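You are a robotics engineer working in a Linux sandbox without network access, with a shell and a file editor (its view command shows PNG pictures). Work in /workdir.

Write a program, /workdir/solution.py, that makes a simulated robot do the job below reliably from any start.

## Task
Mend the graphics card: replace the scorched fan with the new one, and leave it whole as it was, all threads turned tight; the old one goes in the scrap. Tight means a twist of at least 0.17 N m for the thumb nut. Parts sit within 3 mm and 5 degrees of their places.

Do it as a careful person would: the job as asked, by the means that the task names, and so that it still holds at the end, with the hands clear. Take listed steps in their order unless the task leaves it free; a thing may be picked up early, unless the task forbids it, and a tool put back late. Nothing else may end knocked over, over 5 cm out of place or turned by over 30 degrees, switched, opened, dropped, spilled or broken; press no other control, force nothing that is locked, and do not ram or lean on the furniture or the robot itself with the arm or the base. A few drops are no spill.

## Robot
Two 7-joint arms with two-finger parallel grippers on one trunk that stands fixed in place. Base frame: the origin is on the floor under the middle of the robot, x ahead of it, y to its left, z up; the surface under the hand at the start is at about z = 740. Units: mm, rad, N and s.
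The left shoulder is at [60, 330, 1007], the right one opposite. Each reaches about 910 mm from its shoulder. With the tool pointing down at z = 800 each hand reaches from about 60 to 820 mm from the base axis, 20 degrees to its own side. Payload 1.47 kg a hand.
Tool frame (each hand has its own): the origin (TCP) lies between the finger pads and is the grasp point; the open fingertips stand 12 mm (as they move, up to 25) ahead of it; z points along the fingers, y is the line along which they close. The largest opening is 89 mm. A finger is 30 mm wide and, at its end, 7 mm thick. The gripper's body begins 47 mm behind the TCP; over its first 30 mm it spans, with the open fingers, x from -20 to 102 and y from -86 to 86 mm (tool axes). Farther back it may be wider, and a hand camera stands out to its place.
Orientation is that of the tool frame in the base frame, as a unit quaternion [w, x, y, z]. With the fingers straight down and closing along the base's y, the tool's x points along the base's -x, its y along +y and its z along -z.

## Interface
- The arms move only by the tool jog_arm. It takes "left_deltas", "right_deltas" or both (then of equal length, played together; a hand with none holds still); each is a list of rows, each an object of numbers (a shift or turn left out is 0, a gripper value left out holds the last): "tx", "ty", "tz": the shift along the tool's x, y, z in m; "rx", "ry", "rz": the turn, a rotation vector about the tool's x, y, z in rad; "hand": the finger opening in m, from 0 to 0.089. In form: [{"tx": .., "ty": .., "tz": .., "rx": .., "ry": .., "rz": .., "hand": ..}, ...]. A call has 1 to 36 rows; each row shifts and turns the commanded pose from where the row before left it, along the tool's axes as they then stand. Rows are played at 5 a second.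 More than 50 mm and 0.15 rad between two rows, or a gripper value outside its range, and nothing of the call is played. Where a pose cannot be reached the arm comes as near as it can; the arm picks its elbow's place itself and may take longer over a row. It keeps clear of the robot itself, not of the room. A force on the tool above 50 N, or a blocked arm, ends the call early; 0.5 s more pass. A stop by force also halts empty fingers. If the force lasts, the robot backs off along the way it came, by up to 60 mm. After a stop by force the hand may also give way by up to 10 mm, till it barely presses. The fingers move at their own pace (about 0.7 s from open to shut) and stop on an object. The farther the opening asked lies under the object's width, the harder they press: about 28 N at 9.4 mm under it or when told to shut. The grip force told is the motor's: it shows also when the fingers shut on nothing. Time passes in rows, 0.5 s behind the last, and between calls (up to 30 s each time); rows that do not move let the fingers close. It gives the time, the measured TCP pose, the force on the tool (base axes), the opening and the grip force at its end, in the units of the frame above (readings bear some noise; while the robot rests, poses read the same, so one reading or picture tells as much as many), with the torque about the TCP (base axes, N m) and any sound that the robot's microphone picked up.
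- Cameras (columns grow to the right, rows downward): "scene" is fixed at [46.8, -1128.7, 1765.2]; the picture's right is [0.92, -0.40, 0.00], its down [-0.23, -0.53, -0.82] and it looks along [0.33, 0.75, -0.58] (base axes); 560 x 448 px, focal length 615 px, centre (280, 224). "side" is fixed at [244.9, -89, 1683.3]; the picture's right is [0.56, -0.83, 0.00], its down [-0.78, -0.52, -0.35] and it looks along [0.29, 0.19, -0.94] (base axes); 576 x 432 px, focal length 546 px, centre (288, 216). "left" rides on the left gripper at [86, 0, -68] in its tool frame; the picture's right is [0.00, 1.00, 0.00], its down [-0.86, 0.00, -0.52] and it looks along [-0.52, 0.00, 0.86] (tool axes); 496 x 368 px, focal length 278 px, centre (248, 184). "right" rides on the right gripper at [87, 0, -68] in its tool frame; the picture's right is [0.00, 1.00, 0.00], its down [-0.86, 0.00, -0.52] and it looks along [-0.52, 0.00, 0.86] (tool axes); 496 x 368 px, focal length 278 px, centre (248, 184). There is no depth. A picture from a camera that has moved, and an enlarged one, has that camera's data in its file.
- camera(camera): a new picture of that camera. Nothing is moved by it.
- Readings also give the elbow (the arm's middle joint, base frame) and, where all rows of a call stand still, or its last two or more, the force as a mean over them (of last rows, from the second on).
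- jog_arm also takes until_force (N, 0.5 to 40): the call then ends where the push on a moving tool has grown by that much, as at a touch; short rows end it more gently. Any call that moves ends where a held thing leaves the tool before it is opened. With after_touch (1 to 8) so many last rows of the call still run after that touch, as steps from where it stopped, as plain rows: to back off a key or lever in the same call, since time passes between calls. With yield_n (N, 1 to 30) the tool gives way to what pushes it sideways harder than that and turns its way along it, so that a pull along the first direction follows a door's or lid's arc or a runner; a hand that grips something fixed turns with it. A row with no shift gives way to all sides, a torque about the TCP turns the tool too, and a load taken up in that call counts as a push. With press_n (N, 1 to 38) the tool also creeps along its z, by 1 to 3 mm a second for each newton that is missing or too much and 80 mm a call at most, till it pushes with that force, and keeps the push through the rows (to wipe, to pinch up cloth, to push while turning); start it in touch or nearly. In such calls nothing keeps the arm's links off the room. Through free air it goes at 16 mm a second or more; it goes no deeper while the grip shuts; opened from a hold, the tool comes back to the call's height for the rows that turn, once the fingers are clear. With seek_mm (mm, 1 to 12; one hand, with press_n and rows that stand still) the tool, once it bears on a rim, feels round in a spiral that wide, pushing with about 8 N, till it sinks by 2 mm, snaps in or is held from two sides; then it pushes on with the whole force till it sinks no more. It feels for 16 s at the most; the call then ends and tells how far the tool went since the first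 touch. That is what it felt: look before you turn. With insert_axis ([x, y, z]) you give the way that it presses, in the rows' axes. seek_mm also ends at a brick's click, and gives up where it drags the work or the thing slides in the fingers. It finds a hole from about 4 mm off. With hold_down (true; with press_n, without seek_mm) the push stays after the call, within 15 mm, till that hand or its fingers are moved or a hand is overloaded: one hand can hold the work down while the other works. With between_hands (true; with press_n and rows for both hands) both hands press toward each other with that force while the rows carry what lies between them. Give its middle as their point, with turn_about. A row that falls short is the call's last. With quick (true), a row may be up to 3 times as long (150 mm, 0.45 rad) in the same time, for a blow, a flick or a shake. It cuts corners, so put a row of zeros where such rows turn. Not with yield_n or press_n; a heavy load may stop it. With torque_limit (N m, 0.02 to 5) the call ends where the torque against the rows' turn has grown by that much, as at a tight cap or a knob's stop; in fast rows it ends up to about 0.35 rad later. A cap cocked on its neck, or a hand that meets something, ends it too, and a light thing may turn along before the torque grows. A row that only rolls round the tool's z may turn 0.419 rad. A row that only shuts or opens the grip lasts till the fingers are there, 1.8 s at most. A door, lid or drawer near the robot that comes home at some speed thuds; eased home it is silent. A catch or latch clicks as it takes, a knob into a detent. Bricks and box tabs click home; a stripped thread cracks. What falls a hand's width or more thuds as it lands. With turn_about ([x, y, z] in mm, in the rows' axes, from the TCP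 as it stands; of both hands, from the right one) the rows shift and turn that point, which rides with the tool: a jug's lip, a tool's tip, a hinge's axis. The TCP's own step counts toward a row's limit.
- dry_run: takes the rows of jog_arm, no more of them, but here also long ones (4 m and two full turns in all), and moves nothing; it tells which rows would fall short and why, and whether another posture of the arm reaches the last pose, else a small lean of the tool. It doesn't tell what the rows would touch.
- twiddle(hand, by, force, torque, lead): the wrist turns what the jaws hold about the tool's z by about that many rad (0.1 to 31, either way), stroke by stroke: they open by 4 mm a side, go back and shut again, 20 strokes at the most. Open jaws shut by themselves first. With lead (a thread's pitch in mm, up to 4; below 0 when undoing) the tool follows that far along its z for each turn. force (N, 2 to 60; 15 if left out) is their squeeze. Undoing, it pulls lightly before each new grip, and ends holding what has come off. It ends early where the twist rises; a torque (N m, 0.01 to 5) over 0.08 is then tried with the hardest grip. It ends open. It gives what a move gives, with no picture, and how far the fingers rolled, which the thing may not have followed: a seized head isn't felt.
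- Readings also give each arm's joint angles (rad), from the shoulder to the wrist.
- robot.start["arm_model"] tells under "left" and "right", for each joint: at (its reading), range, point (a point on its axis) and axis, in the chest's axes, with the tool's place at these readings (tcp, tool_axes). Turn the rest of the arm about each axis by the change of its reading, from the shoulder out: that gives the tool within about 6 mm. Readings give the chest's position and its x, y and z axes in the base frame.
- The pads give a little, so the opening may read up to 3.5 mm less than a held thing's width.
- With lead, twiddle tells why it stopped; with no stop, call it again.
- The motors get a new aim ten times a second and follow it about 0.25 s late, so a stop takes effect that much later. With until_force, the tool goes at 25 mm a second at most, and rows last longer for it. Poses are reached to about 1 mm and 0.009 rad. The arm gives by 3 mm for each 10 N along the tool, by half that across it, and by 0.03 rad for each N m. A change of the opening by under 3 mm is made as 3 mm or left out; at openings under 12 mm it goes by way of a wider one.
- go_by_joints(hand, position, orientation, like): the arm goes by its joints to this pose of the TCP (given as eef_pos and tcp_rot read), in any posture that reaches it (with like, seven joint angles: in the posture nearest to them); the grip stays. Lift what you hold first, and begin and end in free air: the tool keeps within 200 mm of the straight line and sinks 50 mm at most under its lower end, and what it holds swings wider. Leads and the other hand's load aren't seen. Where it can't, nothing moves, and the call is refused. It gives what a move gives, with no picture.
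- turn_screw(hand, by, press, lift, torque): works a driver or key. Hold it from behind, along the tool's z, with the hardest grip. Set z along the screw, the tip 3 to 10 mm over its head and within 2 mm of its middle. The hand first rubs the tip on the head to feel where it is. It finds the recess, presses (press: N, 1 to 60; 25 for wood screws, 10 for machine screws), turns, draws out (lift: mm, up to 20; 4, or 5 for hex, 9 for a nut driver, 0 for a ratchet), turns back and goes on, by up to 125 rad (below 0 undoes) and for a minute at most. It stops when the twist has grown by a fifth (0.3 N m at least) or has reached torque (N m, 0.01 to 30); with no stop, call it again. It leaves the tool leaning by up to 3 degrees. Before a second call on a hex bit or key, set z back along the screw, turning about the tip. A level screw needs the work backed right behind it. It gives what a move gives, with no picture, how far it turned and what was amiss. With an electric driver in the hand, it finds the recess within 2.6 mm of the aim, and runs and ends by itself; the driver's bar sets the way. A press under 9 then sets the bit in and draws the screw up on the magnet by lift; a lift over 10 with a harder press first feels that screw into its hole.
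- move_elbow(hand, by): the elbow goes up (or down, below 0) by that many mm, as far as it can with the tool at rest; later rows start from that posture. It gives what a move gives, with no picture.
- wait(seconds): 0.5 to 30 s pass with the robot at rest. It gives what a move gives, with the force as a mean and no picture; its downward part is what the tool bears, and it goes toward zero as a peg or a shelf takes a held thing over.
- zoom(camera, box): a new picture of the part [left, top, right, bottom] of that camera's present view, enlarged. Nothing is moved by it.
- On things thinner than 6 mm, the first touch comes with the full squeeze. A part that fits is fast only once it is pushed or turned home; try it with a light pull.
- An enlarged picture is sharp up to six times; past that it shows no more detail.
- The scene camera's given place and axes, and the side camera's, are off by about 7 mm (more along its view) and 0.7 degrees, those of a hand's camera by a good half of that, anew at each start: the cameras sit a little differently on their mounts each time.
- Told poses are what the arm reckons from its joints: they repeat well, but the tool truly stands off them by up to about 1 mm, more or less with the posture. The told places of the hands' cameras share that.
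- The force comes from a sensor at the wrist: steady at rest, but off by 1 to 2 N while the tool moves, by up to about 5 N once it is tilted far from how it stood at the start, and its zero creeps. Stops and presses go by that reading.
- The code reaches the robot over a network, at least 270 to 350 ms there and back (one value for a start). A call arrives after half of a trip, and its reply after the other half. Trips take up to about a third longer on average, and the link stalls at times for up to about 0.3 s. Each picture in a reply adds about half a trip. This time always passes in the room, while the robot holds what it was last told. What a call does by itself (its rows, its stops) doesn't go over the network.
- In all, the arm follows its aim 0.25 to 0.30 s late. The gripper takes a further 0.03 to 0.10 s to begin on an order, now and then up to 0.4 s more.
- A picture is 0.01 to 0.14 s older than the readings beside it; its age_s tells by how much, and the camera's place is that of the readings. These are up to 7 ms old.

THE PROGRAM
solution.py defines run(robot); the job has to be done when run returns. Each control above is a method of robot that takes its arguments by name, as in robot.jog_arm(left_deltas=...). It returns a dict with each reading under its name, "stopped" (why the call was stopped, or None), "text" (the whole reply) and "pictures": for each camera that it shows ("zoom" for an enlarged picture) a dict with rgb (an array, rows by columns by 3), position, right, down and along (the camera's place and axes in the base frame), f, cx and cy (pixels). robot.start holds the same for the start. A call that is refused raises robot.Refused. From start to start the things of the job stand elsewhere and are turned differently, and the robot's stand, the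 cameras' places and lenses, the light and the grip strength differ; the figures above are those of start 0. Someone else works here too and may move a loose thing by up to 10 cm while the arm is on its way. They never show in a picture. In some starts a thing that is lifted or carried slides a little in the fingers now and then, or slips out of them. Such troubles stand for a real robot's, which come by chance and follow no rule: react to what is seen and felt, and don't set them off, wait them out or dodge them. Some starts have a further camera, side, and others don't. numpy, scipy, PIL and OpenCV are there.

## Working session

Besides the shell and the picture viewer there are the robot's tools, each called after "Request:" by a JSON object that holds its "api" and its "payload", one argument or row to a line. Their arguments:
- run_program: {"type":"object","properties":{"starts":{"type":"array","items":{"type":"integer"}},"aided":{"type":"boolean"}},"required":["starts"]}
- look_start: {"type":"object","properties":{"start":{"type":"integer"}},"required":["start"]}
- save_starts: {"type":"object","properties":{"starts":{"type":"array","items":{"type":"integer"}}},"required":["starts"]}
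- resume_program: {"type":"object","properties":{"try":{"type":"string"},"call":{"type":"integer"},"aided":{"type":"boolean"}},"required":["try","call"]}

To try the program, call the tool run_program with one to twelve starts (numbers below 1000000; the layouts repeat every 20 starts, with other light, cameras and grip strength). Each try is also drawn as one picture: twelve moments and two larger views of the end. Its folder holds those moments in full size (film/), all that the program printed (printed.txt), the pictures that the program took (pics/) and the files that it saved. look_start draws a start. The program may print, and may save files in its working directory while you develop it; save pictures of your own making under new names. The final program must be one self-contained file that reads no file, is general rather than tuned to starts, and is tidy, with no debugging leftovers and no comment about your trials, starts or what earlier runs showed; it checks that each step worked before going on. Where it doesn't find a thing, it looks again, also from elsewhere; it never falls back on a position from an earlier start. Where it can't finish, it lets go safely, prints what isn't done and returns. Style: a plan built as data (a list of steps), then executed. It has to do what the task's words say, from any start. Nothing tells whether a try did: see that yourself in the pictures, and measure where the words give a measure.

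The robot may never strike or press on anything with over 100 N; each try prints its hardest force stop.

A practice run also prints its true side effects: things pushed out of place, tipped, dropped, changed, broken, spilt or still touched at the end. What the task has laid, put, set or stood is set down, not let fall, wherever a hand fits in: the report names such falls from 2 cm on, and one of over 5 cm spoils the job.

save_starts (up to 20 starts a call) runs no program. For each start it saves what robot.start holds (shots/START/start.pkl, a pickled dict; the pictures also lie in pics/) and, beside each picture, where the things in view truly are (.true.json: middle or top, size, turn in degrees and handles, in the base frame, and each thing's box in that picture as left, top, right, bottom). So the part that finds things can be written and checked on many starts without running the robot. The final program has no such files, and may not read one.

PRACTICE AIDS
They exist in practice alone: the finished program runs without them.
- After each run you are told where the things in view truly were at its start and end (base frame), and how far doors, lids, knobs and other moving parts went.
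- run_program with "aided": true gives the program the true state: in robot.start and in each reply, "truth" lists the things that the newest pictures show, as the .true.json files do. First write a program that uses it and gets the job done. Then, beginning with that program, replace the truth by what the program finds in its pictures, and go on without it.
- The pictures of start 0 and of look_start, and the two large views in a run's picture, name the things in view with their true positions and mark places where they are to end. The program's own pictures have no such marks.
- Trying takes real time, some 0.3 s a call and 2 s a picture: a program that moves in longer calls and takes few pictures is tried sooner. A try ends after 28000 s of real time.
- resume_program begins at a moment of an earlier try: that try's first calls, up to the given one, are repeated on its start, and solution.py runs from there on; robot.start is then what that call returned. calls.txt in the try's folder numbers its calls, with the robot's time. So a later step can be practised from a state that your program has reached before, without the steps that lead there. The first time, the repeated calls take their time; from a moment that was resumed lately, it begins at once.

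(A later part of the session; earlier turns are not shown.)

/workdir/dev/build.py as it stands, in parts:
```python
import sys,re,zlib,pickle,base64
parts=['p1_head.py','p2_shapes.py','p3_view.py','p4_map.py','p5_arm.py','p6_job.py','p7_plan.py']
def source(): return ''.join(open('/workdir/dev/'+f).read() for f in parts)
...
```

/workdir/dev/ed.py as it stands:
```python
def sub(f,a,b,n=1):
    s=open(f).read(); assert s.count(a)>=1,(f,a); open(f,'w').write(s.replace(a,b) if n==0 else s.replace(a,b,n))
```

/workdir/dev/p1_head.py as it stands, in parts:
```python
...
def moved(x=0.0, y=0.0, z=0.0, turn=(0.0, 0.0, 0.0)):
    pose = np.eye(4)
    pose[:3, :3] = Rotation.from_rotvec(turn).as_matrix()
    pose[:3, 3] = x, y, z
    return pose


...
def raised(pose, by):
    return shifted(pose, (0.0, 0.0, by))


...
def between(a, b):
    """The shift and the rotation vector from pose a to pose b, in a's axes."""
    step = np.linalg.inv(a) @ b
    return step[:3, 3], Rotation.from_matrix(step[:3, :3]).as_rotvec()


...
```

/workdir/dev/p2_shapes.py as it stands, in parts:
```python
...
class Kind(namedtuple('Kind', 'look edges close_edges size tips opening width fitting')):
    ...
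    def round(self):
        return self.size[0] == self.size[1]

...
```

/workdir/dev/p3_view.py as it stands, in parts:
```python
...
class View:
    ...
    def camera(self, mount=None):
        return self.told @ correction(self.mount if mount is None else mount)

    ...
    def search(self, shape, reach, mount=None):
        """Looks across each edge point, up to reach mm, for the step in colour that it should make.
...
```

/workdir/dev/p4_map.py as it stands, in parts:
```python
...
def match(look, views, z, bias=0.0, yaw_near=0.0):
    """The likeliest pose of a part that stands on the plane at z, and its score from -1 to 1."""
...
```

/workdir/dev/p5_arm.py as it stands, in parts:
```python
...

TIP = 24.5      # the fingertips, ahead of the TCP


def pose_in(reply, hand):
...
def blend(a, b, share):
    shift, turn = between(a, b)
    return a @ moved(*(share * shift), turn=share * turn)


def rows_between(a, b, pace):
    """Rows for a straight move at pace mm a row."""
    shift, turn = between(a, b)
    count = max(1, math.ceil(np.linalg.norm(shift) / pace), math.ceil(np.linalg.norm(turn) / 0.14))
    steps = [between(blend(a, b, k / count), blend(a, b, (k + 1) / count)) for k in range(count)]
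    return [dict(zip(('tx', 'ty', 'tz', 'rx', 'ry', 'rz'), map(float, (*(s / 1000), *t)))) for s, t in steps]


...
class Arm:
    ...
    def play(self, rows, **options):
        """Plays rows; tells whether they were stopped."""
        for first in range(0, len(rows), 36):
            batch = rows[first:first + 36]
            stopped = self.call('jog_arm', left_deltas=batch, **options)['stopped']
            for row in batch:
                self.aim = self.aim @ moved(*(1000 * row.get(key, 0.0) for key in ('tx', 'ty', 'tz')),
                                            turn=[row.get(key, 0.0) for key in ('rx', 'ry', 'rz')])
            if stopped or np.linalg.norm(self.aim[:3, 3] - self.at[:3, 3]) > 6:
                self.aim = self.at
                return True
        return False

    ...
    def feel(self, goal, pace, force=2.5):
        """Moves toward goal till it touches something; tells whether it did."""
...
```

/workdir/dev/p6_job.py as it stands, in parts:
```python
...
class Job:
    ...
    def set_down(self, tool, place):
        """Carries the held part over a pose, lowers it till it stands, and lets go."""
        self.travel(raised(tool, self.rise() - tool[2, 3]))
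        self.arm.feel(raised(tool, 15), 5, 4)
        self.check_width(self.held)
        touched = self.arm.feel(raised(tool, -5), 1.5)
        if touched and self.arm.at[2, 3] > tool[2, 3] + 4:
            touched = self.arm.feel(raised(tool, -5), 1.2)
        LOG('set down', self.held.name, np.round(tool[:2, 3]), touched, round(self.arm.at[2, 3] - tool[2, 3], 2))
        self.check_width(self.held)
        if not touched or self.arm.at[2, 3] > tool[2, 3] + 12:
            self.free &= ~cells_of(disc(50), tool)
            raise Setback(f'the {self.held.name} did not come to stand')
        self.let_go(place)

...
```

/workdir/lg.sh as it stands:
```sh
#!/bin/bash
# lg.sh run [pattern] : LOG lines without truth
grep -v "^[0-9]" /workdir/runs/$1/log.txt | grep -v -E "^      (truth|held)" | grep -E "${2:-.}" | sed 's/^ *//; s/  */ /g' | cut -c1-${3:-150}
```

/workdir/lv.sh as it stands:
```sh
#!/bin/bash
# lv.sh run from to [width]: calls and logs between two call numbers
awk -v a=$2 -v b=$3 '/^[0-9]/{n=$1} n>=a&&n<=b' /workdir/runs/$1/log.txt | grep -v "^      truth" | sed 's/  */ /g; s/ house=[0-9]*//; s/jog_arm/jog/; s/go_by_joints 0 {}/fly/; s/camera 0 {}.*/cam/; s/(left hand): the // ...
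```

Request:
{"api": "resume_program", "payload": {
  "try": "028_start56",
  "call": 126
}}

```text
start 56: the program ran to its end; ended at 479 s after 28 calls; force stops 0; side effects: gpu nut1 is still touched; picture: runs/029_start56/film.png
truly, at the start (base frame, mm): graphics card middle [433.0, 198.0, 769.0], turned -92.0 degrees; fan shroud middle [435.0, 197.0, 784.0], turned -92.0 degrees; fan middle [593.0, 220.0, 750.0], turned -111.0 degrees; fan middle [433.0, 150.0, 778.0], turned -92.0 degrees; thumb nut middle [393.0, 199.0, 794.0], turned -92.0 degrees; thumb nut middle [477.0, 195.0, 794.0], turned -92.0 degrees; scorched fan middle [437.0, 244.0, 778.0], turned -92.0 degrees; scrap top [622.0, 58.0, 744.0], turned 142.0 degrees; key switch middle [520.0, -115.0, 748.0], turned -90.0 degrees; key switch middle [570.0, -115.0, 748.0], turned -90.0 degrees; key switch middle [520.0, -165.0, 748.0], turned -90.0 degrees; scrap tray middle [622.0, 58.0, 750.0], turned -38.0 degrees; key switch middle [570.0, -165.0, 748.0], turned -90.0 degrees; key switch middle [620.0, -115.0, 748.0], turned -90.0 degrees; keypad circuit board middle [430.0, -215.0, 763.0], turned -90.0 degrees; key switch middle [620.0, -165.0, 748.0], turned -90.0 degrees
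truly, at the end (base frame, mm): graphics card middle [432.0, 200.0, 769.0], turned -94.0 degrees; fan shroud middle [434.0, 200.0, 784.0], turned -94.0 degrees; fan middle [593.0, 220.0, 750.0], turned -111.0 degrees; fan middle [431.0, 153.0, 778.0], turned -95.0 degrees; thumb nut middle [544.0, 148.0, 748.0], turned 7.0 degrees; thumb nut middle [527.0, -43.0, 773.0], turned -10.0 degrees; scorched fan middle [437.0, 246.0, 778.0], turned -94.0 degrees; scrap top [622.0, 58.0, 744.0], turned 142.0 degrees; key switch middle [520.0, -115.0, 748.0], turned -90.0 degrees; key switch middle [570.0, -115.0, 748.0], turned -90.0 degrees; key switch middle [620.0, -115.0, 748.0], turned -90.0 degrees; key switch middle [520.0, -165.0, 748.0], turned -90.0 degrees; key switch middle [570.0, -165.0, 748.0], turned -90.0 degrees; scrap tray middle [622.0, 58.0, 750.0], turned -38.0 degrees; key switch middle [620.0, -165.0, 748.0], turned -90.0 degrees; gold knob middle [675.0, -140.0, 748.0], turned -90.0 degrees
766.2] [0.0, 0.3, -0.1] 21.9 None
time_s: 440.4
left_eef_pos: [529.3, -43.5, 766.2]
left_tcp_rot: [0.001, 0.959, -0.282, 0.001]
left_wrist_force: [0.0, 0.3, -0.1]
left_ft_torque: [-0.05, 0.0, 0.03]
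left_grip_width: 21.9
left_finger_force: 27.9
left_joint angles: [1.347, 0.93, -0.873, 1.62, 0.824, 0.993, -0.374]
left_elbow: [155.8, 90.1, 1155.0]
right_eef_pos: [379.8, -330.0, 1049.8]
right_tcp_rot: [0.0, 0.0, 1.0, 0.0]
right_wrist_force: [-0.1, -0.3, 0.0]
right_ft_torque: [0.05, 0.0, -0.01]
right_grip_width: 88.8
right_finger_force: 0.0
right_joint angles: [0.276, -0.56, -0.209, 2.304, -0.113, 1.391, -3.025]
right_elbow: [-45.0, -371.1, 1282.1]
left joints allow a turn about the tool's z of: [3.665, -3.491]
chest position: [-0.0, 0.1, 1007.0]
chest axes: [[1.0, 0.0, 0.0], [0.0, 1.0, 0.0], [0.0, 0.0, 1.0]]
1 down [529.4, -43.6, 766.1] [0.1, 0.1, 0.1] 21.9 stopped in row 1 (left hand): the force on the tool changed by as much as was asked; the commanded pose now lies on the row's line, as far along as the tool got
1 down [529.4, -43.6, 766.1] [-0.6, 0.5, 2.3] 21.9 None
1 down [529.5, -43.6, 766.1] [-1.2, 0.8, 4.3] 21.9 None
1 down [529.4, -43.6, 766.1] [-0.1, 0.3, 5.3] 21.9 None
1 down [529.5, -43.6, 766.1] [-0.8, 0.8, 6.8] 21.9 None
2 up [529.4, -43.6, 766.1] [0.9, -0.3, 3.4] 21.9 None
2 up [529.4, -43.6, 766.1] [0.4, -0.1, 0.7] 21.9 None
2 up [529.0, -43.5, 768.1] [0.2, 0.1, -0.1] 21.9 None
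20 up [528.2, -43.0, 787.2] [0.1, 0.4, -0.6] 21.9 None
10 down uf [529.0, -43.5, 778.3] [0.1, 0.3, -0.3] 21.9 None
10 up [528.4, -43.4, 787.9] [0.2, 0.2, -0.3] 21.9 None
10 down uf [529.6, -43.3, 777.9] [0.0, 0.4, -0.2] 21.9 None
10 up [528.3, -43.6, 787.9] [0.2, 0.3, -0.3] 21.9 None
10 down uf [528.9, -44.1, 778.7] [0.0, 0.1, -0.2] 21.9 None
10 up [528.6, -43.5, 788.2] [0.0, 0.3, -0.3] 21.9 None
10 down uf [528.4, -44.0, 778.4] [0.0, 0.1, -0.1] 21.9 None
10 up [528.5, -43.8, 788.6] [0.0, 0.0, -0.5] 21.9 None
10 down [528.9, -43.7, 779.0] [0.1, 0.2, -0.1] 21.9 None
10 up [527.9, -43.7, 789.1] [0.0, 0.2, -0.4] 21.9 None
10 down [529.1, -43.5, 779.1] [0.1, 0.2, 0.0] 21.9 None
10 up [527.9, -43.8, 789.5] [-0.1, 0.3, -0.2] 21.9 None
10 down [529.2, -43.5, 779.8] [0.2, 0.2, -0.1] 21.9 None
10 up [528.3, -43.6, 789.0] [0.0, 0.2, -0.2] 21.9 None
0.3 up uf [528.4, -43.4, 790.2] [0.1, 0.2, -0.1] 21.9 None
0.3 up uf [528.4, -43.3, 790.1] [0.0, 0.1, -0.1] 21.9 None
0.3 up uf [528.4, -43.3, 790.1] [0.0, 0.2, -0.2] 21.9 None
0.3 up uf [528.4, -43.4, 791.1] [0.0, 0.2, -0.2] 21.9 None
```

```bash
cd /workdir && cat > solution.py <<'EOF'
def run(robot):
    def show(tag, r):
        print(tag, r['left_eef_pos'], r['left_tcp_rot'], r['stopped'])
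    r = robot.jog_arm(left_deltas=[{'tz': -0.03}]*2); show('up', r)
    for v in (0.00004, 0.00014, 0.00016):
        for k in range(3):
            r = robot.jog_arm(left_deltas=[{'tz': -v}]*36)
        show(f'tz {v} expect {108*v*1000:.1f}', r)
    for v in (0.00004, 0.0004, 0.0006):
        for k in range(3):
            r = robot.jog_arm(left_deltas=[{'rz': v}]*36)
        show(f'rz {v} expect half {54*v:.4f}', r)
EOF
```

```text
(no output)
```

Request:
{"api": "resume_program", "payload": {
  "try": "028_start56",
  "call": 126
}}

```text
start 56: the program ran to its end; ended at 584 s after 19 calls; force stops 0; side effects: gpu nut1 is still touched; picture: runs/030_start56/film.png
truly, at the start (base frame, mm): graphics card middle [433.0, 198.0, 769.0], turned -92.0 degrees; fan shroud middle [435.0, 197.0, 784.0], turned -92.0 degrees; fan middle [593.0, 220.0, 750.0], turned -111.0 degrees; fan middle [433.0, 150.0, 778.0], turned -92.0 degrees; thumb nut middle [393.0, 199.0, 794.0], turned -92.0 degrees; thumb nut middle [477.0, 195.0, 794.0], turned -92.0 degrees; scorched fan middle [437.0, 244.0, 778.0], turned -92.0 degrees; scrap top [622.0, 58.0, 744.0], turned 142.0 degrees; key switch middle [520.0, -115.0, 748.0], turned -90.0 degrees; key switch middle [570.0, -115.0, 748.0], turned -90.0 degrees; key switch middle [520.0, -165.0, 748.0], turned -90.0 degrees; scrap tray middle [622.0, 58.0, 750.0], turned -38.0 degrees; key switch middle [570.0, -165.0, 748.0], turned -90.0 degrees; key switch middle [620.0, -115.0, 748.0], turned -90.0 degrees; keypad circuit board middle [430.0, -215.0, 763.0], turned -90.0 degrees; key switch middle [620.0, -165.0, 748.0], turned -90.0 degrees
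truly, at the end (base frame, mm): graphics card middle [432.0, 200.0, 769.0], turned -94.0 degrees; fan shroud middle [434.0, 200.0, 784.0], turned -94.0 degrees; fan middle [593.0, 220.0, 750.0], turned -111.0 degrees; fan middle [431.0, 153.0, 778.0], turned -95.0 degrees; thumb nut middle [544.0, 148.0, 748.0], turned 7.0 degrees; thumb nut middle [528.0, -43.0, 860.0], turned -16.0 degrees; scorched fan middle [437.0, 246.0, 778.0], turned -94.0 degrees; scrap top [622.0, 58.0, 744.0], turned 142.0 degrees; key switch middle [520.0, -115.0, 748.0], turned -90.0 degrees; key switch middle [570.0, -115.0, 748.0], turned -90.0 degrees; key switch middle [620.0, -115.0, 748.0], turned -90.0 degrees; key switch middle [520.0, -165.0, 748.0], turned -90.0 degrees; key switch middle [570.0, -165.0, 748.0], turned -90.0 degrees; scrap tray middle [622.0, 58.0, 750.0], turned -38.0 degrees; key switch middle [620.0, -165.0, 748.0], turned -90.0 degrees; gold knob middle [675.0, -140.0, 748.0], turned -90.0 degrees
up [528.7, -43.8, 845.2] [0.0, 0.959, -0.282, 0.001] None
tz 4e-05 expect 4.3 [528.8, -43.7, 845.0] [0.001, 0.959, -0.282, 0.001] None
tz 0.00014 expect 15.1 [528.5, -43.4, 856.3] [0.001, 0.959, -0.282, 0.001] None
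tz 0.00016 expect 17.3 [529.0, -44.0, 877.4] [0.001, 0.959, -0.282, 0.001] None
rz 4e-05 expect half 0.0022 [529.0, -44.0, 877.4] [0.001, 0.959, -0.282, 0.001] None
rz 0.0004 expect half 0.0216 [529.0, -43.9, 878.4] [0.001, 0.954, -0.299, 0.001] None
rz 0.0006 expect half 0.0324 [528.9, -43.9, 878.0] [0.001, 0.945, -0.328, 0.001] None
```

```bash
cd /workdir/dev && cat ed.py && python3 - <<'EOF'
from ed import sub
sub('p5_arm.py', '''def rows_between(a, b, pace):
    """Rows for a straight move at pace mm a row."""
    shift, turn = between(a, b)
    count = max(1, math.ceil(np.linalg.norm(shift) / pace), math.ceil(np.linalg.norm(turn) / 0.14))
    steps = [between(blend(a, b, k / count), blend(a, b, (k + 1) / count)) for k in range(count)]
    return [dict(zip(('tx', 'ty', 'tz', 'rx', 'ry', 'rz'), map(float, (*(s / 1000), *t)))) for s, t in steps]
''', '''def step_of(row):
    values = np.array([row.get(key, 0.0) for key in ROW_KEYS])
    return moved(*(1000 * values[:3]), turn=values[3:])


def rows_between(a, b, pace):
    """Rows for a straight move at pace mm a row. The robot keeps four decimals, so each makes up for the last."""
    shift, turn = between(a, b)
    count = max(1, math.ceil(np.linalg.norm(shift) / pace), math.ceil(np.linalg.norm(turn) / 0.14))
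    rows, reached = [], a
    for done in range(count):
        shift, turn = between(reached, blend(a, b, (done + 1) / count))
        rows.append(dict(zip(ROW_KEYS, np.r_[shift / 1000, turn].round(4).tolist())))
        reached = reached @ step_of(rows[-1])
    return rows
''')
sub('p5_arm.py', '''TIP = 24.5      # the fingertips, ahead of the TCP
''', '''TIP = 24.5      # the fingertips, ahead of the TCP
ROW_KEYS = ('tx', 'ty', 'tz', 'rx', 'ry', 'rz')
''')
sub('p5_arm.py', '''                self.aim = self.aim @ moved(*(1000 * row.get(key, 0.0) for key in ('tx', 'ty', 'tz')),
                                            turn=[row.get(key, 0.0) for key in ('rx', 'ry', 'rz')])
''', '''                self.aim = self.aim @ step_of(row)
''')
sub('p6_job.py', '''        touched = self.arm.feel(raised(tool, -5), 1.5)
        if touched and self.arm.at[2, 3] > tool[2, 3] + 4:
            touched = self.arm.feel(raised(tool, -5), 1.2)
''', '''        touched = self.arm.feel(raised(tool, -12), 1.5)
        if touched and self.arm.at[2, 3] > tool[2, 3] + 4:
            touched = self.arm.feel(raised(tool, -12), 1.2)
''')
EOF
cd /workdir; ./lg.sh 028_start59 . 170
```

```text
def sub(f,a,b,n=1):
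    s=open(f).read(); assert s.count(a)>=1,(f,a); open(f,'w').write(s.replace(a,b) if n==0 else s.replace(a,b,n))
[0 0s] STEP move the idle arm out of the way
[4 13s] STEP look over the table
[10 20s] spot card [590. 182.] -132 0.97
[10 20s] spot tray [656. -42.] -22 0.95
[10 20s] STEP bring the card within reach
[10 20s] card unease 0.0
[10 20s] STEP find where the hand camera sits
[18 34s] spot card [592. 184.] -132 0.98
[18 34s] calib [-0.28 -0.97 -5.6 1.01 0.95 -1.95] [592.63 182.74 740. ] 0.76
[21 45s] touch -0.1 [0.1, 0.3, 0.4]
[21 45s] calib [-0.29 -1.02 -5.52 1.01 0.94 -1.94] [592.63 182.74 739.9 ] 0.76
[21 45s] STEP map the table
[28 54s] spot card [592. 182.] -132 0.99
[28 54s] spot tray [662. -46.] -22 0.96
[28 54s] STEP find the new fan
[40 70s] inspect new fan [714. 384. 740.] [714.1 385.1 738.2] 10.2 0.81 flat 0.87 695 askew [713.9 385.2 739.3] 0.7 0.91 715
[40 70s] STEP take off the near thumb nut
[40 70s] card unease 0.0
[43 75s] measure card [592.82 183.08 739.9 ] -130.81 d [0.82 1.08 0. ] 0.92 73
[43 75s] measure near nut [561.29 210.37 785.9 ] -130.81 d [ 0.26 -0.16 0. ] 1.0 33
[48 89s] twiddle None 20.1 -0.698 1 34.4
[53 95s] measure card [593.1 183.34 739.9 ] -130.92 d [0.29 0.27 0. ] 0.92 72
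[53 95s] measure near nut [561.51 210.77 785.9 ] -130.92 d [ 0.14 -0.08 0. ] 1.0 33
[58 105s] pull 4.59 22.4 [-0.51 -0.27 -1.4 ]
[74 232s] pull 0.98 22.0 [-0.01 1.03 -0.1 ]
[80 246s] set down near nut [528. 277.] True -0.2
[81 247s] STEP take off the far thumb nut
[81 247s] card unease 0.0
[85 254s] measure card [592.53 185.33 739.9 ] -128.87 d [-0.57 1.99 0. ] 0.96 105
[85 254s] measure far nut [625.35 158.72 785.9 ] -128.87 d [ 0.12 -0.25 0. ] 1.0 33
[90 268s] twiddle None 20.0 -0.698 1 34.4
[95 273s] measure card [592.9 185.15 739.9 ] -128.81 d [ 0.37 -0.18 0. ] 0.96 104
[95 273s] measure far nut [625.75 158.63 785.9 ] -128.81 d [ 0.11 -0.2 0. ] 1.0 33
[100 284s] pull 4.72 22.4 [-0.05 -0.03 -1.6 ]
[116 413s] pull 0.31 22.4 [-0.25 0.27 0.2 ]
[123 428s] set down far nut [528. 36.] True 8.9
[124 429s] STEP take off the shroud
[124 429s] card unease 0.0
[128 434s] measure card [593.68 185.04 739.9 ] -129.22 d [ 0.77 -0.12 0. ] 0.97 110
[131 441s] hold shroud [-0.23 -0.18 47.2 ] 13.2
[136 455s] set down shroud [744. 148.] True 0.2
[137 456s] STEP put the scorched fan in the scrap
[141 462s] spot tray [662. -46.] -18 0.95
[141 462s] fan in tray [-209. 521. 4.] 0.0
[144 468s] measure card [593.77 185.67 739.9 ] -129.72 d [0.09 0.64 0. ] 0.9 216
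[148 475s] hold old fan [-1.99 -0.22 36.65] 32.4
[153 488s] set down old fan [662. -46.] True 0.2
[158 495s] spot tray [662. -46.] -18 0.95
[158 495s] fan in tray [2. 1. 4.] 0.82
[158 495s] STEP fit the new fan
[161 500s] measure new fan [714.05 385.06 739.9 ] -0.13 d [ 0.23 -0.05 0. ] 0.96 202
[164 507s] hold new fan [-0.06 0.15 37. ] 32.8
[167 511s] in hand new fan level [-0.04 0.41 36.79] [ 0. -0.26 0.21] 0.62 105
[167 511s] in hand new fan loose [-0.04 0.39 36.8 ] [ 0.1 0.1 -0. ] 0.62 105
[167 511s] measure card [594.03 185.5 739.9 ] -129.5 d [ 0.26 -0.17 0. ] 0.88 191
[168 511s] measure pin for the new fan [624.05 221.47 767.9 ] -5.13 d [ 0.13 -0.3 0. ] 0.88 60
[171 519s] probe new fan (0, 0) True 7.21 [ 0.14 -0.16] [0.1, -0.9, 0.1]
[175 523s] in hand new fan level [-0.43 0.57 35.98] [-0.41 -0.12 0.81] 0.61 102
[175 523s] in hand new fan loose [-0.49 0.55 36.05] [ 0.1 0.2 -0. ] 0.6 101
[175 523s] measure card [594.13 185.83 739.9 ] -129.54 d [0.1 0.33 0. ] 0.88 189
[176 523s] measure pin for the new fan [624.04 221.73 767.9 ] -5.13 d [-0.01 -0.35 0. ] 0.88 60
[179 531s] probe new fan (0, 0) True 7.62 [-0.16 -0.44] [-0.2, -0.3, -0.1]
[182 536s] probe new fan (1, 0) True 8.72 [-0.06 -0.56] [-0.2, -0.4, 0.3]
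[185 543s] probe new fan (-1, 0) True 1.32 [ 0.23 -0.32] [0.6, -0.3, 0.5]
[189 548s] measure card [593.98 185.63 739.9 ] -129.35 d [-0.15 -0.21 0. ] 0.91 326
[189 548s] measure new fan [623.59 222.19 767.27] -129.35 d [-0.19 0.22 -0.63] 0.9 162
[189 548s] seat new fan [-0.05 -0.29 -0.63] 0.32
[189 548s] STEP put the shroud back
[192 552s] measure shroud [744.76 147.72 739.9 ] -123.92 d [ 0.21 -0.08 0. ] 0.99 116
[195 558s] hold shroud [-2.24 0.5 47.75] 13.2
[198 563s] in hand shroud level [-2.11 0.1 48.3 ] [ 0.38 0.21 -0.54] 1.0 88
[198 563s] in hand shroud loose [-2.2 0.09 48.34] [-0.3 -0. 0.2] 1.0 88
[198 563s] measure card [593.9 186.2 739.9] -129.37 d [-0.08 0.58 0. ] 0.88 172
[201 570s] probe shroud (0, 0) True 14.76 [ 0.29 -0.45] [0.0, -0.3, -0.1]
[205 574s] in hand shroud level [-1.99 0.25 47.76] [-0.03 -0.17 0.54] 1.0 88
[205 574s] in hand shroud loose [-2.08 0.19 47.8 ] [-0.3 -0. 0.2] 1.0 88
[205 574s] measure card [593.79 186.23 739.9 ] -129.38 d [-0.12 0.03 0. ] 0.87 170
[208 584s] probe shroud (0, 0) True 0.2 [ 0.48 -0.06] [-0.3, -0.3, 0.5]
[212 588s] measure card [594.08 186.77 739.9 ] -129.31 d [0.29 0.54 0. ] 0.96 109
[212 588s] measure shroud [594. 186.77 765.72] -129.35 d [-0.08 -0.01 -0.18] 0.96 109
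[212 588s] seat shroud [ 0.05 -0.06 -0.18] 0.14
[212 588s] STEP screw the near thumb nut tight
[212 588s] card unease 0.0
[215 592s] measure near nut [526.96 277.59 739.9 ] -114.48 d [-1.18 1.26 0. ] 1.0 33
[218 598s] hold near nut [-0.3 -0.49 28.6 ] 22.4
[222 602s] in hand near nut level [-0.3 -0.41 28.67] [-0.02 -0.07 -0.07] 1.0 81
[222 602s] measure card [594.4 187.02 739.9 ] -129.32 d [0.32 0.25 0. ] 0.97 75
[223 602s] measure pin for the near nut [562.02 212.39 785.9 ] -15.54 d [ 0.11 -1.24 0. ] 1.0 85
[226 610s] probe near nut (0, 0) True 7.43 [ 0.46 -0.33] [-0.2, 0.1, 0.3]
[231 614s] in hand near nut level [-0.04 -0.17 28.43] [ 0.19 -0.31 0.24] 1.0 81
[231 614s] measure card [594.41 187.03 739.9 ] -129.31 d [0.01 0.01 0. ] 0.97 75
[232 614s] measure pin for the near nut [562. 212.41 785.9 ] -15.54 d [ 0.09 -1.23 0. ] 1.0 85
[235 624s] probe near nut (0, 0) True -0.23 [-0.34 0.15] [-1.4, 0.5, -0.3]
[242 650s] pull 4.94 22.4 [ 0.13 0.18 -1.3 ]
[269 778s] twiddle the twist at the wrist rose to the torque asked for -2.0 0.14 2 34.4
[270 779s] ran down 7
[274 783s] measure card [593.88 187.55 739.9 ] -129.41 d [-0.53 0.51 0. ] 0.92 74
[274 783s] measure near nut [561.9 213.21 785.9 ] -129.41 d [ 0.47 -1. 0. ] 1.0 33
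[279 803s] twiddle the twist at the wrist rose to the torque asked for -6.1 0.419 2 36.4
[284 814s] touch -0.2 [0.4, -0.5, 0.7]
[284 814s] STEP screw the far thumb nut tight
[284 814s] card unease 0.0
[288 818s] measure far nut [528.8 34.79 739.9 ] -139.99 d [ 0.65 -1.16 0. ] 1.0 33
[291 825s] hold far nut [ 0.25 0.49 29. ] 22.4
[295 830s] in hand far nut level [-0.38 0.06 26.57] [-0.49 0.59 2.43] 1.0 80
[295 830s] measure card [593.49 187.48 739.9 ] -129.42 d [-0.39 -0.06 0. ] 0.96 95
[296 830s] measure pin for the far nut [625.9 159.58 785.9 ] -15.63 d [-0.03 -1.23 0. ] 1.0 85
[299 840s] probe far nut (0, 0) True 0.13 [-0.28 -0.19] [0.7, -1.0, -1.8]
[306 866s] pull 4.69 22.4 [ 0.14 0.1 -1.6 ]
[333 995s] twiddle the twist at the wrist rose to the torque asked for -5.1 0.297 2 34.4
[334 996s] ran down 7
[338 1000s] measure card [593.9 187.56 739.9 ] -129.58 d [0.41 0.08 0. ] 0.94 102
[338 1000s] measure far nut [626.23 159.52 785.9 ] -129.58 d [-0.05 -1.28 0. ] 1.0 33
[343 1020s] twiddle the twist at the wrist rose to the torque asked for -9.6 0.436 2 36.4
[348 1031s] touch 0.0 [0.9, -0.3, 0.6]
[348 1031s] STEP see that the scorched fan still lies in the scrap
[351 1034s] spot tray [662. -46.] -18 0.94
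[351 1034s] fan in tray [2. 1. 4.] 0.82
[351 1034s] STEP take the hand away
```

```bash
cd /workdir && ./lv.sh 028_start59 339 345 200; cat > solution.py <<'EOF'
def run(robot):
    def show(tag, r):
        t = robot.camera(camera='left')['truth']
        print(tag, r['left_ft_torque'], r['left_grip_width'], r['left_finger_force'], (r['stopped'] or '')[:30], [(x['name'][:5], x['yaw']) for x in t if x['name'] in ('thumb nut', 'graphics card')])
    show('start', robot.start)
    r = robot.jog_arm(left_deltas=[{'hand': 0.0}, {}, {}]); show('grip', r)
    for k in range(5):
        r = robot.jog_arm(left_deltas=[{'rz': 0.012}, {}, {}]); show('tighten', r)
    for k in range(22):
        r = robot.jog_arm(left_deltas=[{'rz': -0.015}, {}, {}]); show('undo', r)
EOF
```

```text
339 1002.7 jog 4 {} p=[626.4, 159.6, 840.9] h=-19.5 w=29.6 f=[0.6, -0.6, 0.2] 
340 1004.9 jog 6 {'uf': 4} p=[626.0, 159.3, 816.8] h=-19.5 w=29.6 f=[0.6, -0.4, -0.1] 
341 1006.2 jog 2 {} p=[626.1, 159.3, 817.3] h=-19.5 w=29.6 f=[0.9, -0.4, 0.0] 
342 1007.3 jog 1 {} p=[626.1, 159.3, 817.2] h=-19.5 w=29.6 f=[0.7, -0.4, 0.1] 
343 1020.2 twiddle 0 {'by': 0.7, 'torque': 0.25} p=[626.2, 159.1, 817.3] h=-49.1 w=36.4 f=[0.8, -0.7, 0.1] the twist at the wrist rose to the torque asked for fingers rolled: 0.436 strokes: 2
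 [343 1020s] twiddle the twist at the wrist rose to the torque asked for -9.6 0.436 2 36.4
344 1021.9 jog 2 {} p=[626.2, 159.1, 817.3] h=-49.1 w=29.6 f=[0.7, -0.5, 0.3] 
345 1023.2 jog 2 {} p=[625.8, 159.1, 836.4] h=-49.1 w=29.6 f=[0.9, -0.5, 0.2] 
```

Request:
{"api": "resume_program", "payload": {
  "try": "028_start59",
  "call": 344,
  "aided": true
}}

```text
start 59: the program ran to its end; ended at 1082 s after 57 calls; force stops 0; side effects: gpu nut1 is still touched; picture: runs/031_start59/film.png
truly, at the start (base frame, mm): graphics card middle [591.0, 185.0, 769.0], turned -131.0 degrees; fan shroud middle [592.0, 183.0, 784.0], turned -131.0 degrees; fan middle [714.0, 385.0, 750.0], turned -84.0 degrees; fan middle [561.0, 147.0, 778.0], turned -131.0 degrees; thumb nut middle [561.0, 210.0, 794.0], turned -131.0 degrees; thumb nut middle [624.0, 155.0, 794.0], turned -131.0 degrees; scorched fan middle [623.0, 218.0, 778.0], turned -131.0 degrees; scrap top [660.0, -47.0, 744.0], turned 70.0 degrees; scrap tray middle [660.0, -47.0, 750.0], turned -110.0 degrees; key switch middle [620.0, -215.0, 748.0], turned -90.0 degrees; key switch middle [670.0, -215.0, 748.0], turned -90.0 degrees; key switch middle [620.0, -265.0, 748.0], turned -90.0 degrees; key switch middle [720.0, -215.0, 748.0], turned -90.0 degrees; key switch middle [670.0, -265.0, 748.0], turned -90.0 degrees; keypad circuit board middle [530.0, -315.0, 763.0], turned -90.0 degrees; key switch middle [720.0, -265.0, 748.0], turned -90.0 degrees
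truly, at the end (base frame, mm): graphics card middle [592.0, 188.0, 769.0], turned -131.0 degrees; fan shroud middle [593.0, 187.0, 784.0], turned -130.0 degrees; fan middle [624.0, 223.0, 778.0], turned -127.0 degrees; fan middle [563.0, 151.0, 778.0], turned -131.0 degrees; thumb nut middle [562.0, 214.0, 794.0], turned -24.0 degrees; thumb nut middle [625.0, 159.0, 794.0], turned -13.0 degrees; scorched fan middle [662.0, -46.0, 754.0], turned -151.0 degrees; scrap top [660.0, -47.0, 744.0], turned 70.0 degrees; scrap tray middle [660.0, -47.0, 750.0], turned -110.0 degrees; keypad circuit board middle [530.0, -315.0, 763.0], turned -90.0 degrees; leaflet middle [983.0, 130.0, 873.0], turned -100.0 degrees; switch plate middle [530.0, -485.0, 756.0], turned -90.0 degrees; plate rest middle [530.0, -485.0, 747.0], turned -90.0 degrees; key switch middle [620.0, -215.0, 748.0], turned -90.0 degrees; key switch middle [670.0, -215.0, 748.0], turned -90.0 degrees; key switch middle [720.0, -215.0, 748.0], turned -90.0 degrees
.0)]
tighten [0.0, 0.15, 0.13] 22.0 27.7  [('graph', -130.0), ('thumb', -24.0), ('thumb', -27.0)]
tighten [0.19, 0.18, 0.11] 22.0 28.0  [('graph', -130.0), ('thumb', -24.0), ('thumb', -28.0)]
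tighten [0.17, 0.01, 0.1] 22.0 27.9  [('graph', -131.0), ('thumb', -24.0), ('thumb', -28.0)]
tighten [0.04, 0.21, 0.17] 22.4 28.2  [('graph', -131.0), ('thumb', -24.0), ('thumb', -28.0)]
tighten [0.16, 0.1, 0.17] 22.4 28.1  [('graph', -131.0), ('thumb', -24.0), ('thumb', -29.0)]
undo [0.09, -0.05, -0.03] 22.4 28.2  [('graph', -131.0), ('thumb', -24.0), ('thumb', -29.0)]
undo [-0.01, 0.22, -0.08] 22.0 27.7  [('graph', -131.0), ('thumb', -24.0), ('thumb', -28.0)]
undo [0.15, 0.02, -0.16] 22.0 27.3  [('graph', -131.0), ('thumb', -24.0), ('thumb', -28.0)]
undo [0.03, 0.14, -0.13] 22.0 29.0  [('graph', -131.0), ('thumb', -24.0), ('thumb', -28.0)]
undo [0.07, 0.12, -0.2] 22.4 27.6  [('graph', -131.0), ('thumb', -24.0), ('thumb', -27.0)]
undo [0.02, 0.15, -0.18] 22.4 27.7  [('graph', -131.0), ('thumb', -24.0), ('thumb', -26.0)]
undo [-0.02, 0.17, -0.14] 22.4 27.5  [('graph', -131.0), ('thumb', -24.0), ('thumb', -25.0)]
undo [-0.03, 0.15, -0.11] 22.4 28.0  [('graph', -131.0), ('thumb', -24.0), ('thumb', -24.0)]
undo [0.19, 0.1, -0.17] 22.4 27.7  [('graph', -131.0), ('thumb', -24.0), ('thumb', -24.0)]
undo [0.05, 0.07, -0.08] 22.4 28.0  [('graph', -131.0), ('thumb', -24.0), ('thumb', -23.0)]
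undo [-0.01, 0.17, -0.11] 22.4 27.8  [('graph', -131.0), ('thumb', -24.0), ('thumb', -22.0)]
undo [-0.05, 0.09, -0.11] 22.4 27.8  [('graph', -131.0), ('thumb', -24.0), ('thumb', -21.0)]
undo [0.18, 0.0, -0.16] 22.4 27.2  [('graph', -131.0), ('thumb', -24.0), ('thumb', -20.0)]
undo [0.03, 0.12, -0.09] 22.4 27.7  [('graph', -131.0), ('thumb', -24.0), ('thumb', -19.0)]
undo [-0.11, 0.26, -0.06] 22.4 28.0  [('graph', -131.0), ('thumb', -24.0), ('thumb', -19.0)]
undo [0.03, 0.16, -0.09] 22.4 28.0  [('graph', -131.0), ('thumb', -24.0), ('thumb', -18.0)]
undo [0.09, 0.15, -0.06] 22.4 27.5  [('graph', -131.0), ('thumb', -24.0), ('thumb', -17.0)]
undo [0.06, 0.09, -0.05] 22.4 28.3  [('graph', -131.0), ('thumb', -24.0), ('thumb', -16.0)]
undo [-0.1, 0.15, -0.03] 22.4 28.0  [('graph', -131.0), ('thumb', -24.0), ('thumb', -15.0)]
undo [0.09, 0.12, -0.08] 22.4 27.7  [('graph', -131.0), ('thumb', -24.0), ('thumb', -14.0)]
undo [0.14, 0.17, -0.11] 22.4 28.1  [('graph', -131.0), ('thumb', -24.0), ('thumb', -13.0)]
undo [0.28, 0.06, -0.13] 22.4 27.7  [('graph', -131.0), ('thumb', -24.0), ('thumb', -13.0)]
```

```bash
cd /workdir && cat > solution.py <<'EOF'
import numpy as np
def run(robot):
    def show(tag):
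        tz = [robot.wait(seconds=0.5)['left_ft_torque'][2] for _ in range(8)]
        r = robot.camera(camera='left'); t = r['truth']
        q = r['left_tcp_rot']
        print(tag, '%.3f sd %.3f' % (np.mean(tz), np.std(tz)), 'h %.1f' % np.degrees(2*np.arctan2(q[2], q[1])), [int(x['yaw']) for x in t if x['name'] in ('thumb nut', 'graphics card')])
    robot.jog_arm(left_deltas=[{'rz': -0.3}, {}, {}])
    show('free')
    r = robot.jog_arm(left_deltas=[{'hand': 0.0}, {}, {}]); show('grip')
    for k in range(12):
        r = robot.jog_arm(left_deltas=[{'rz': 0.015}, {'rz': 0.015}]); show('T')
    for k in range(16):
        r = robot.jog_arm(left_deltas=[{'rz': -0.015}, {'rz': -0.015}]); show('U')
EOF
```

```text
(no output)
```

Request:
{"api": "resume_program", "payload": {
  "try": "028_start59",
  "call": 344,
  "aided": true
}}

```text
start 59: the program crashed; ended at 1035 s after 10 calls; force stops 0; side effects: none; picture: runs/032_start59/film.png
truly, at the start (base frame, mm): graphics card middle [591.0, 185.0, 769.0], turned -131.0 degrees; fan shroud middle [592.0, 183.0, 784.0], turned -131.0 degrees; fan middle [714.0, 385.0, 750.0], turned -84.0 degrees; fan middle [561.0, 147.0, 778.0], turned -131.0 degrees; thumb nut middle [561.0, 210.0, 794.0], turned -131.0 degrees; thumb nut middle [624.0, 155.0, 794.0], turned -131.0 degrees; scorched fan middle [623.0, 218.0, 778.0], turned -131.0 degrees; scrap top [660.0, -47.0, 744.0], turned 70.0 degrees; scrap tray middle [660.0, -47.0, 750.0], turned -110.0 degrees; key switch middle [620.0, -215.0, 748.0], turned -90.0 degrees; key switch middle [670.0, -215.0, 748.0], turned -90.0 degrees; key switch middle [620.0, -265.0, 748.0], turned -90.0 degrees; key switch middle [720.0, -215.0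, 748.0], turned -90.0 degrees; key switch middle [670.0, -265.0, 748.0], turned -90.0 degrees; keypad circuit board middle [530.0, -315.0, 763.0], turned -90.0 degrees; key switch middle [720.0, -265.0, 748.0], turned -90.0 degrees
truly, at the end (base frame, mm): graphics card middle [593.0, 188.0, 769.0], turned -130.0 degrees; fan shroud middle [594.0, 188.0, 784.0], turned -130.0 degrees; fan middle [624.0, 223.0, 778.0], turned -126.0 degrees; fan middle [564.0, 151.0, 778.0], turned -131.0 degrees; thumb nut middle [562.0, 214.0, 794.0], turned -24.0 degrees; thumb nut middle [626.0, 159.0, 794.0], turned -27.0 degrees; scorched fan middle [662.0, -46.0, 754.0], turned -151.0 degrees; scrap top [660.0, -47.0, 744.0], turned 70.0 degrees; scrap tray middle [660.0, -47.0, 750.0], turned -110.0 degrees; keypad circuit board middle [530.0, -315.0, 763.0], turned -90.0 degrees; leaflet middle [983.0, 130.0, 873.0], turned -100.0 degrees; switch plate middle [530.0, -485.0, 756.0], turned -90.0 degrees; plate rest middle [530.0, -485.0, 747.0], turned -90.0 degrees; key switch middle [620.0, -215.0, 748.0], turned -90.0 degrees; key switch middle [670.0, -215.0, 748.0], turned -90.0 degrees; key switch middle [720.0, -215.0, 748.0], turned -90.0 degrees
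Traceback (most recent call last):
  File "solution.py", line 9, in run
    show('free')
    ~~~~^^^^^^^^
  File "solution.py", line 6, in show
    q = r['left_tcp_rot']
        ~^^^^^^^^^^^^^^^^
KeyError: 'left_tcp_rot'
```

```bash
cd /workdir && cat > solution.py <<'EOF'
import numpy as np
def run(robot):
    def show(tag):
        rs = [robot.wait(seconds=0.5) for _ in range(8)]
        tz = [r['left_ft_torque'][2] for r in rs]
        t = robot.camera(camera='left')['truth']
        q = rs[-1]['left_tcp_rot']
        print(tag, '%.3f sd %.3f' % (np.mean(tz), np.std(tz)), 'h %.1f' % np.degrees(2*np.arctan(q[2]/q[1])), [int(x['yaw']) for x in t if x['name'] in ('thumb nut', 'graphics card')])
    robot.jog_arm(left_deltas=[{'rz': -0.3}, {}, {}])
    show('free')
    r = robot.jog_arm(left_deltas=[{'hand': 0.0}, {}, {}]); show('grip')
    for k in range(12):
        r = robot.jog_arm(left_deltas=[{'rz': 0.015}, {'rz': 0.015}]); show('T')
    for k in range(16):
        r = robot.jog_arm(left_deltas=[{'rz': -0.015}, {'rz': -0.015}]); show('U')
EOF
```

```text
(no output)
```

Request:
{"api": "resume_program", "payload": {
  "try": "028_start59",
  "call": 344,
  "aided": true
}}

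```text
start 59: the program ran to its end; ended at 1416 s after 300 calls; force stops 0; side effects: gpu nut1 is still touched; picture: runs/033_start59/film.png
truly, at the start (base frame, mm): graphics card middle [591.0, 185.0, 769.0], turned -131.0 degrees; fan shroud middle [592.0, 183.0, 784.0], turned -131.0 degrees; fan middle [714.0, 385.0, 750.0], turned -84.0 degrees; fan middle [561.0, 147.0, 778.0], turned -131.0 degrees; thumb nut middle [561.0, 210.0, 794.0], turned -131.0 degrees; thumb nut middle [624.0, 155.0, 794.0], turned -131.0 degrees; scorched fan middle [623.0, 218.0, 778.0], turned -131.0 degrees; scrap top [660.0, -47.0, 744.0], turned 70.0 degrees; scrap tray middle [660.0, -47.0, 750.0], turned -110.0 degrees; key switch middle [620.0, -215.0, 748.0], turned -90.0 degrees; key switch middle [670.0, -215.0, 748.0], turned -90.0 degrees; key switch middle [620.0, -265.0, 748.0], turned -90.0 degrees; key switch middle [720.0, -215.0, 748.0], turned -90.0 degrees; key switch middle [670.0, -265.0, 748.0], turned -90.0 degrees; keypad circuit board middle [530.0, -315.0, 763.0], turned -90.0 degrees; key switch middle [720.0, -265.0, 748.0], turned -90.0 degrees
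truly, at the end (base frame, mm): graphics card middle [594.0, 190.0, 769.0], turned -134.0 degrees; fan shroud middle [595.0, 189.0, 784.0], turned -133.0 degrees; fan middle [627.0, 222.0, 778.0], turned -129.0 degrees; fan middle [563.0, 154.0, 778.0], turned -134.0 degrees; thumb nut middle [564.0, 217.0, 794.0], turned -26.0 degrees; thumb nut middle [625.0, 159.0, 794.0], turned -3.0 degrees; scorched fan middle [662.0, -46.0, 754.0], turned -151.0 degrees; scrap top [660.0, -47.0, 744.0], turned 70.0 degrees; scrap tray middle [660.0, -47.0, 750.0], turned -110.0 degrees; keypad circuit board middle [530.0, -315.0, 763.0], turned -90.0 degrees; leaflet middle [983.0, 130.0, 873.0], turned -100.0 degrees; switch plate middle [530.0, -485.0, 756.0], turned -90.0 degrees; plate rest middle [530.0, -485.0, 747.0], turned -90.0 degrees; key switch middle [620.0, -215.0, 748.0], turned -90.0 degrees; key switch middle [670.0, -215.0, 748.0], turned -90.0 degrees; key switch middle [720.0, -215.0, 748.0], turned -90.0 degrees
free -0.006 sd 0.005 h -32.2 [-130, -24, -27]
grip -0.039 sd 0.031 h -32.2 [-130, -24, -27]
T -0.023 sd 0.041 h -33.8 [-130, -24, -27]
T -0.031 sd 0.044 h -35.7 [-130, -24, -26]
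T -0.046 sd 0.064 h -37.3 [-130, -24, -25]
T -0.033 sd 0.038 h -39.2 [-130, -24, -24]
T -0.062 sd 0.022 h -40.9 [-130, -24, -23]
T -0.059 sd 0.029 h -42.2 [-130, -24, -22]
T 0.013 sd 0.046 h -43.9 [-130, -24, -22]
T 0.044 sd 0.034 h -45.6 [-131, -24, -23]
T 0.044 sd 0.022 h -47.4 [-131, -24, -24]
T 0.051 sd 0.037 h -48.9 [-132, -25, -26]
T 0.025 sd 0.024 h -50.6 [-133, -26, -27]
T 0.071 sd 0.029 h -52.5 [-134, -27, -29]
U -0.015 sd 0.022 h -50.9 [-134, -27, -28]
U -0.021 sd 0.034 h -49.3 [-134, -27, -27]
U -0.033 sd 0.043 h -47.5 [-134, -27, -26]
U -0.021 sd 0.042 h -45.6 [-134, -27, -24]
U -0.015 sd 0.043 h -44.2 [-134, -27, -22]
U -0.021 sd 0.037 h -42.5 [-134, -27, -20]
U -0.038 sd 0.020 h -40.5 [-134, -27, -18]
U -0.023 sd 0.056 h -38.9 [-134, -27, -17]
U 0.016 sd 0.020 h -37.1 [-134, -27, -15]
U -0.002 sd 0.031 h -35.5 [-134, -27, -13]
U -0.006 sd 0.028 h -33.9 [-134, -26, -12]
U -0.004 sd 0.038 h -32.0 [-134, -26, -10]
U 0.007 sd 0.024 h -30.2 [-134, -26, -8]
U -0.014 sd 0.020 h -28.7 [-134, -26, -6]
U -0.007 sd 0.020 h -27.1 [-134, -26, -5]
U -0.010 sd 0.010 h -25.4 [-134, -26, -3]
```

```bash
cd /workdir && python3 - <<'EOF'
import glob,re
for r in sorted(glob.glob('runs/02[678]_*')):
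    L=open(r+'/log.txt').read().split('\n')
    out=[];last=None
    for i,l in enumerate(L):
        m=re.match(r'\s+held (\w+ nut) off.*yaw (\S+)',l)
        if m: last=m.group(2)
        if 'ran down' in l:
            out.append(f"in yaw {last} strokes {l.split()[-1]}")
            for k in L[i:i+30]:
                if k.startswith('      truth'):
                    c=re.search(r'card \S+ \S+ \S+ y(\S+)',k); n=re.findall(r'nut \S+ \S+ (\S+) y(\S+)',k)
                    if c: out.append('rel '+str([(int(float(y))-int(float(c.group(1))))%360 for z,y in n if int(z)>780])); break
        if 'twiddle the' in l: out.append('tw '+' '.join(l.split()[-4:-2]))
    print(r[5:], ' | '.join(out))
EOF
```

```text
026_start25 tw -0.3 0.14 | in yaw None strokes 8 | rel [111] | tw -4.6 0.419 | tw 0.8 0.279 | in yaw None strokes 8 | rel [107, 112] | tw -5.8 0.419
026_start26 tw -2.4 0.384 | in yaw None strokes 9 | rel [114] | tw -3.7 0.297 | tw 1.8 0.14 | in yaw None strokes 9 | rel [110, 116] | tw -2.1 0.297
026_start28 tw 0.1 0.14 | in yaw None strokes 8 | rel [113] | tw -2.9 0.297 | tw -1.9 0.14 | in yaw None strokes 8 | rel [110, 111] | tw -4.8 0.419
027_start30 tw -1.2 0.157 | in yaw 22 strokes 7 | rel [111] | tw -4.0 0.297 | tw -12.8 0.279 | in yaw 22 strokes 8 | rel [108, 101] | tw -12.6 0.471
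027_start31 
027_start32 tw -4.9 0.367 | in yaw 22 strokes 8 | rel [107] | tw -9.1 0.419 | tw -4.6 0.384 | in yaw 23 strokes 8 | rel [103, 108] | tw -10.5 0.436
027_start33 tw -1.7 0.157 | in yaw 22 strokes 9 | rel [111] | tw -4.6 0.297 | tw -2.1 0.14 | in yaw 21 strokes 9 | rel [107, 110] | tw -4.6 0.419
027_start34 tw -2.7 0.367 | in yaw 23 strokes 8 | rel [112] | tw -5.0 0.297 | tw -4.2 0.384 | in yaw 22 strokes 8 | rel [107, 108] | tw -7.6 0.436
027_start35 tw -0.7 0.157 | in yaw 23 strokes 8 | rel [112] | tw -6.0 0.297 | tw -10.5 0.279 | in yaw 22 strokes 8 | rel [108, 103] | tw -10.8 0.471
027_start36 tw -5.2 0.227 | in yaw 23 strokes 9 | rel [108] | tw -7.7 0.419 | tw -2.9 0.367 | in yaw 23 strokes 8 | rel [105, 110] | tw -5.1 0.419
027_start37 tw -1.0 0.14 | in yaw 22 strokes 8 | rel [112] | tw -4.1 0.297 | tw 5.2 0.227 | in yaw 32 strokes 8 | rel [108, 117] | tw 3.5 0.227
027_start38 tw -7.0 0.367 | in yaw 22 strokes 9 | rel [106] | tw -10.5 0.419 | tw -3.1 0.367 | in yaw 22 strokes 8 | rel [103, 110] | tw -5.6 0.419
027_start39 
027_start41 tw 0.5 0.14 | in yaw 23 strokes 8 | rel [113] | tw -4.4 0.297 | tw 0.7 0.244 | in yaw 24 strokes 8 | rel [108, 113] | tw -1.4 0.314
027_start42 tw -2.7 0.14 | in yaw 22 strokes 9 | rel [109] | tw -6.2 0.419 | tw -6.3 0.279 | in yaw 22 strokes 9 | rel [105, 105] | tw -9.5 0.419
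028_start51 tw -1.3 0.14 | in yaw 23 strokes 8 | rel [111] | tw -3.7 0.297 | tw -0.1 0.14 | in yaw 23 strokes 9 | rel [108, 112] | tw -3.8 0.297
028_start56 
028_start59 tw -2.0 0.14 | in yaw 23 strokes 7 | rel [111] | tw -6.1 0.419 | tw -5.1 0.297 | in yaw 22 strokes 7 | rel [106, 107] | tw -9.6 0.436
```

```bash
cd /workdir && ./lv.sh 028_start59 44 49 200; cat > solution.py <<'EOF'
import numpy as np
def run(robot):
    def yaws():
        t = robot.camera(camera='left')['truth']
        c = [x['yaw'] for x in t if x['name'] == 'graphics card'][0]
        p = np.array(r['left_eef_pos'][:2])
        n = min((x for x in t if x['name'] == 'thumb nut'), key=lambda x: np.linalg.norm(x['centre'][:2] - p))
        return f"card {c:.0f} rel {(n['yaw'] - c) % 360:.0f}"
    r = robot.jog_arm(left_deltas=[{'hand': 0.0}, {}, {}]); print('grip', r['left_ft_torque'][2], yaws())
    for k in range(8):
        tz = []
        for j in range(4):
            r = robot.jog_arm(left_deltas=[{'rz': -0.02}]); tz.append(r['left_ft_torque'][2])
        print(tz, '%.3f' % np.mean(tz), yaws())
EOF
```

```text
44 77.5 jog 4 {} p=[561.4, 210.8, 843.0] h=-60.8 w=30.0 f=[-0.5, 0.5, -0.2] 
45 79.8 jog 7 {'uf': 4} p=[561.4, 210.9, 819.0] h=-60.7 w=30.0 f=[0.0, 0.0, 0.2] 
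46 81.1 jog 2 {} p=[561.6, 210.6, 819.4] h=-60.7 w=30.0 f=[-0.2, 0.0, 0.2] 
47 82.2 jog 1 {} p=[561.6, 210.7, 819.4] h=-60.7 w=30.0 f=[-0.2, -0.1, 0.2] 
48 88.7 twiddle 0 {'by': -0.7, 'torque': 0.4} p=[561.4, 210.6, 819.5] h=-20.7 w=34.4 f=[-0.3, -0.2, 0.1] fingers rolled: -0.698 strokes: 1
 [48 89s] twiddle None 20.1 -0.698 1 34.4
49 90.2 jog 2 {} p=[561.4, 210.6, 819.5] h=-20.7 w=29.6 f=[-0.2, -0.1, 0.2] 
```

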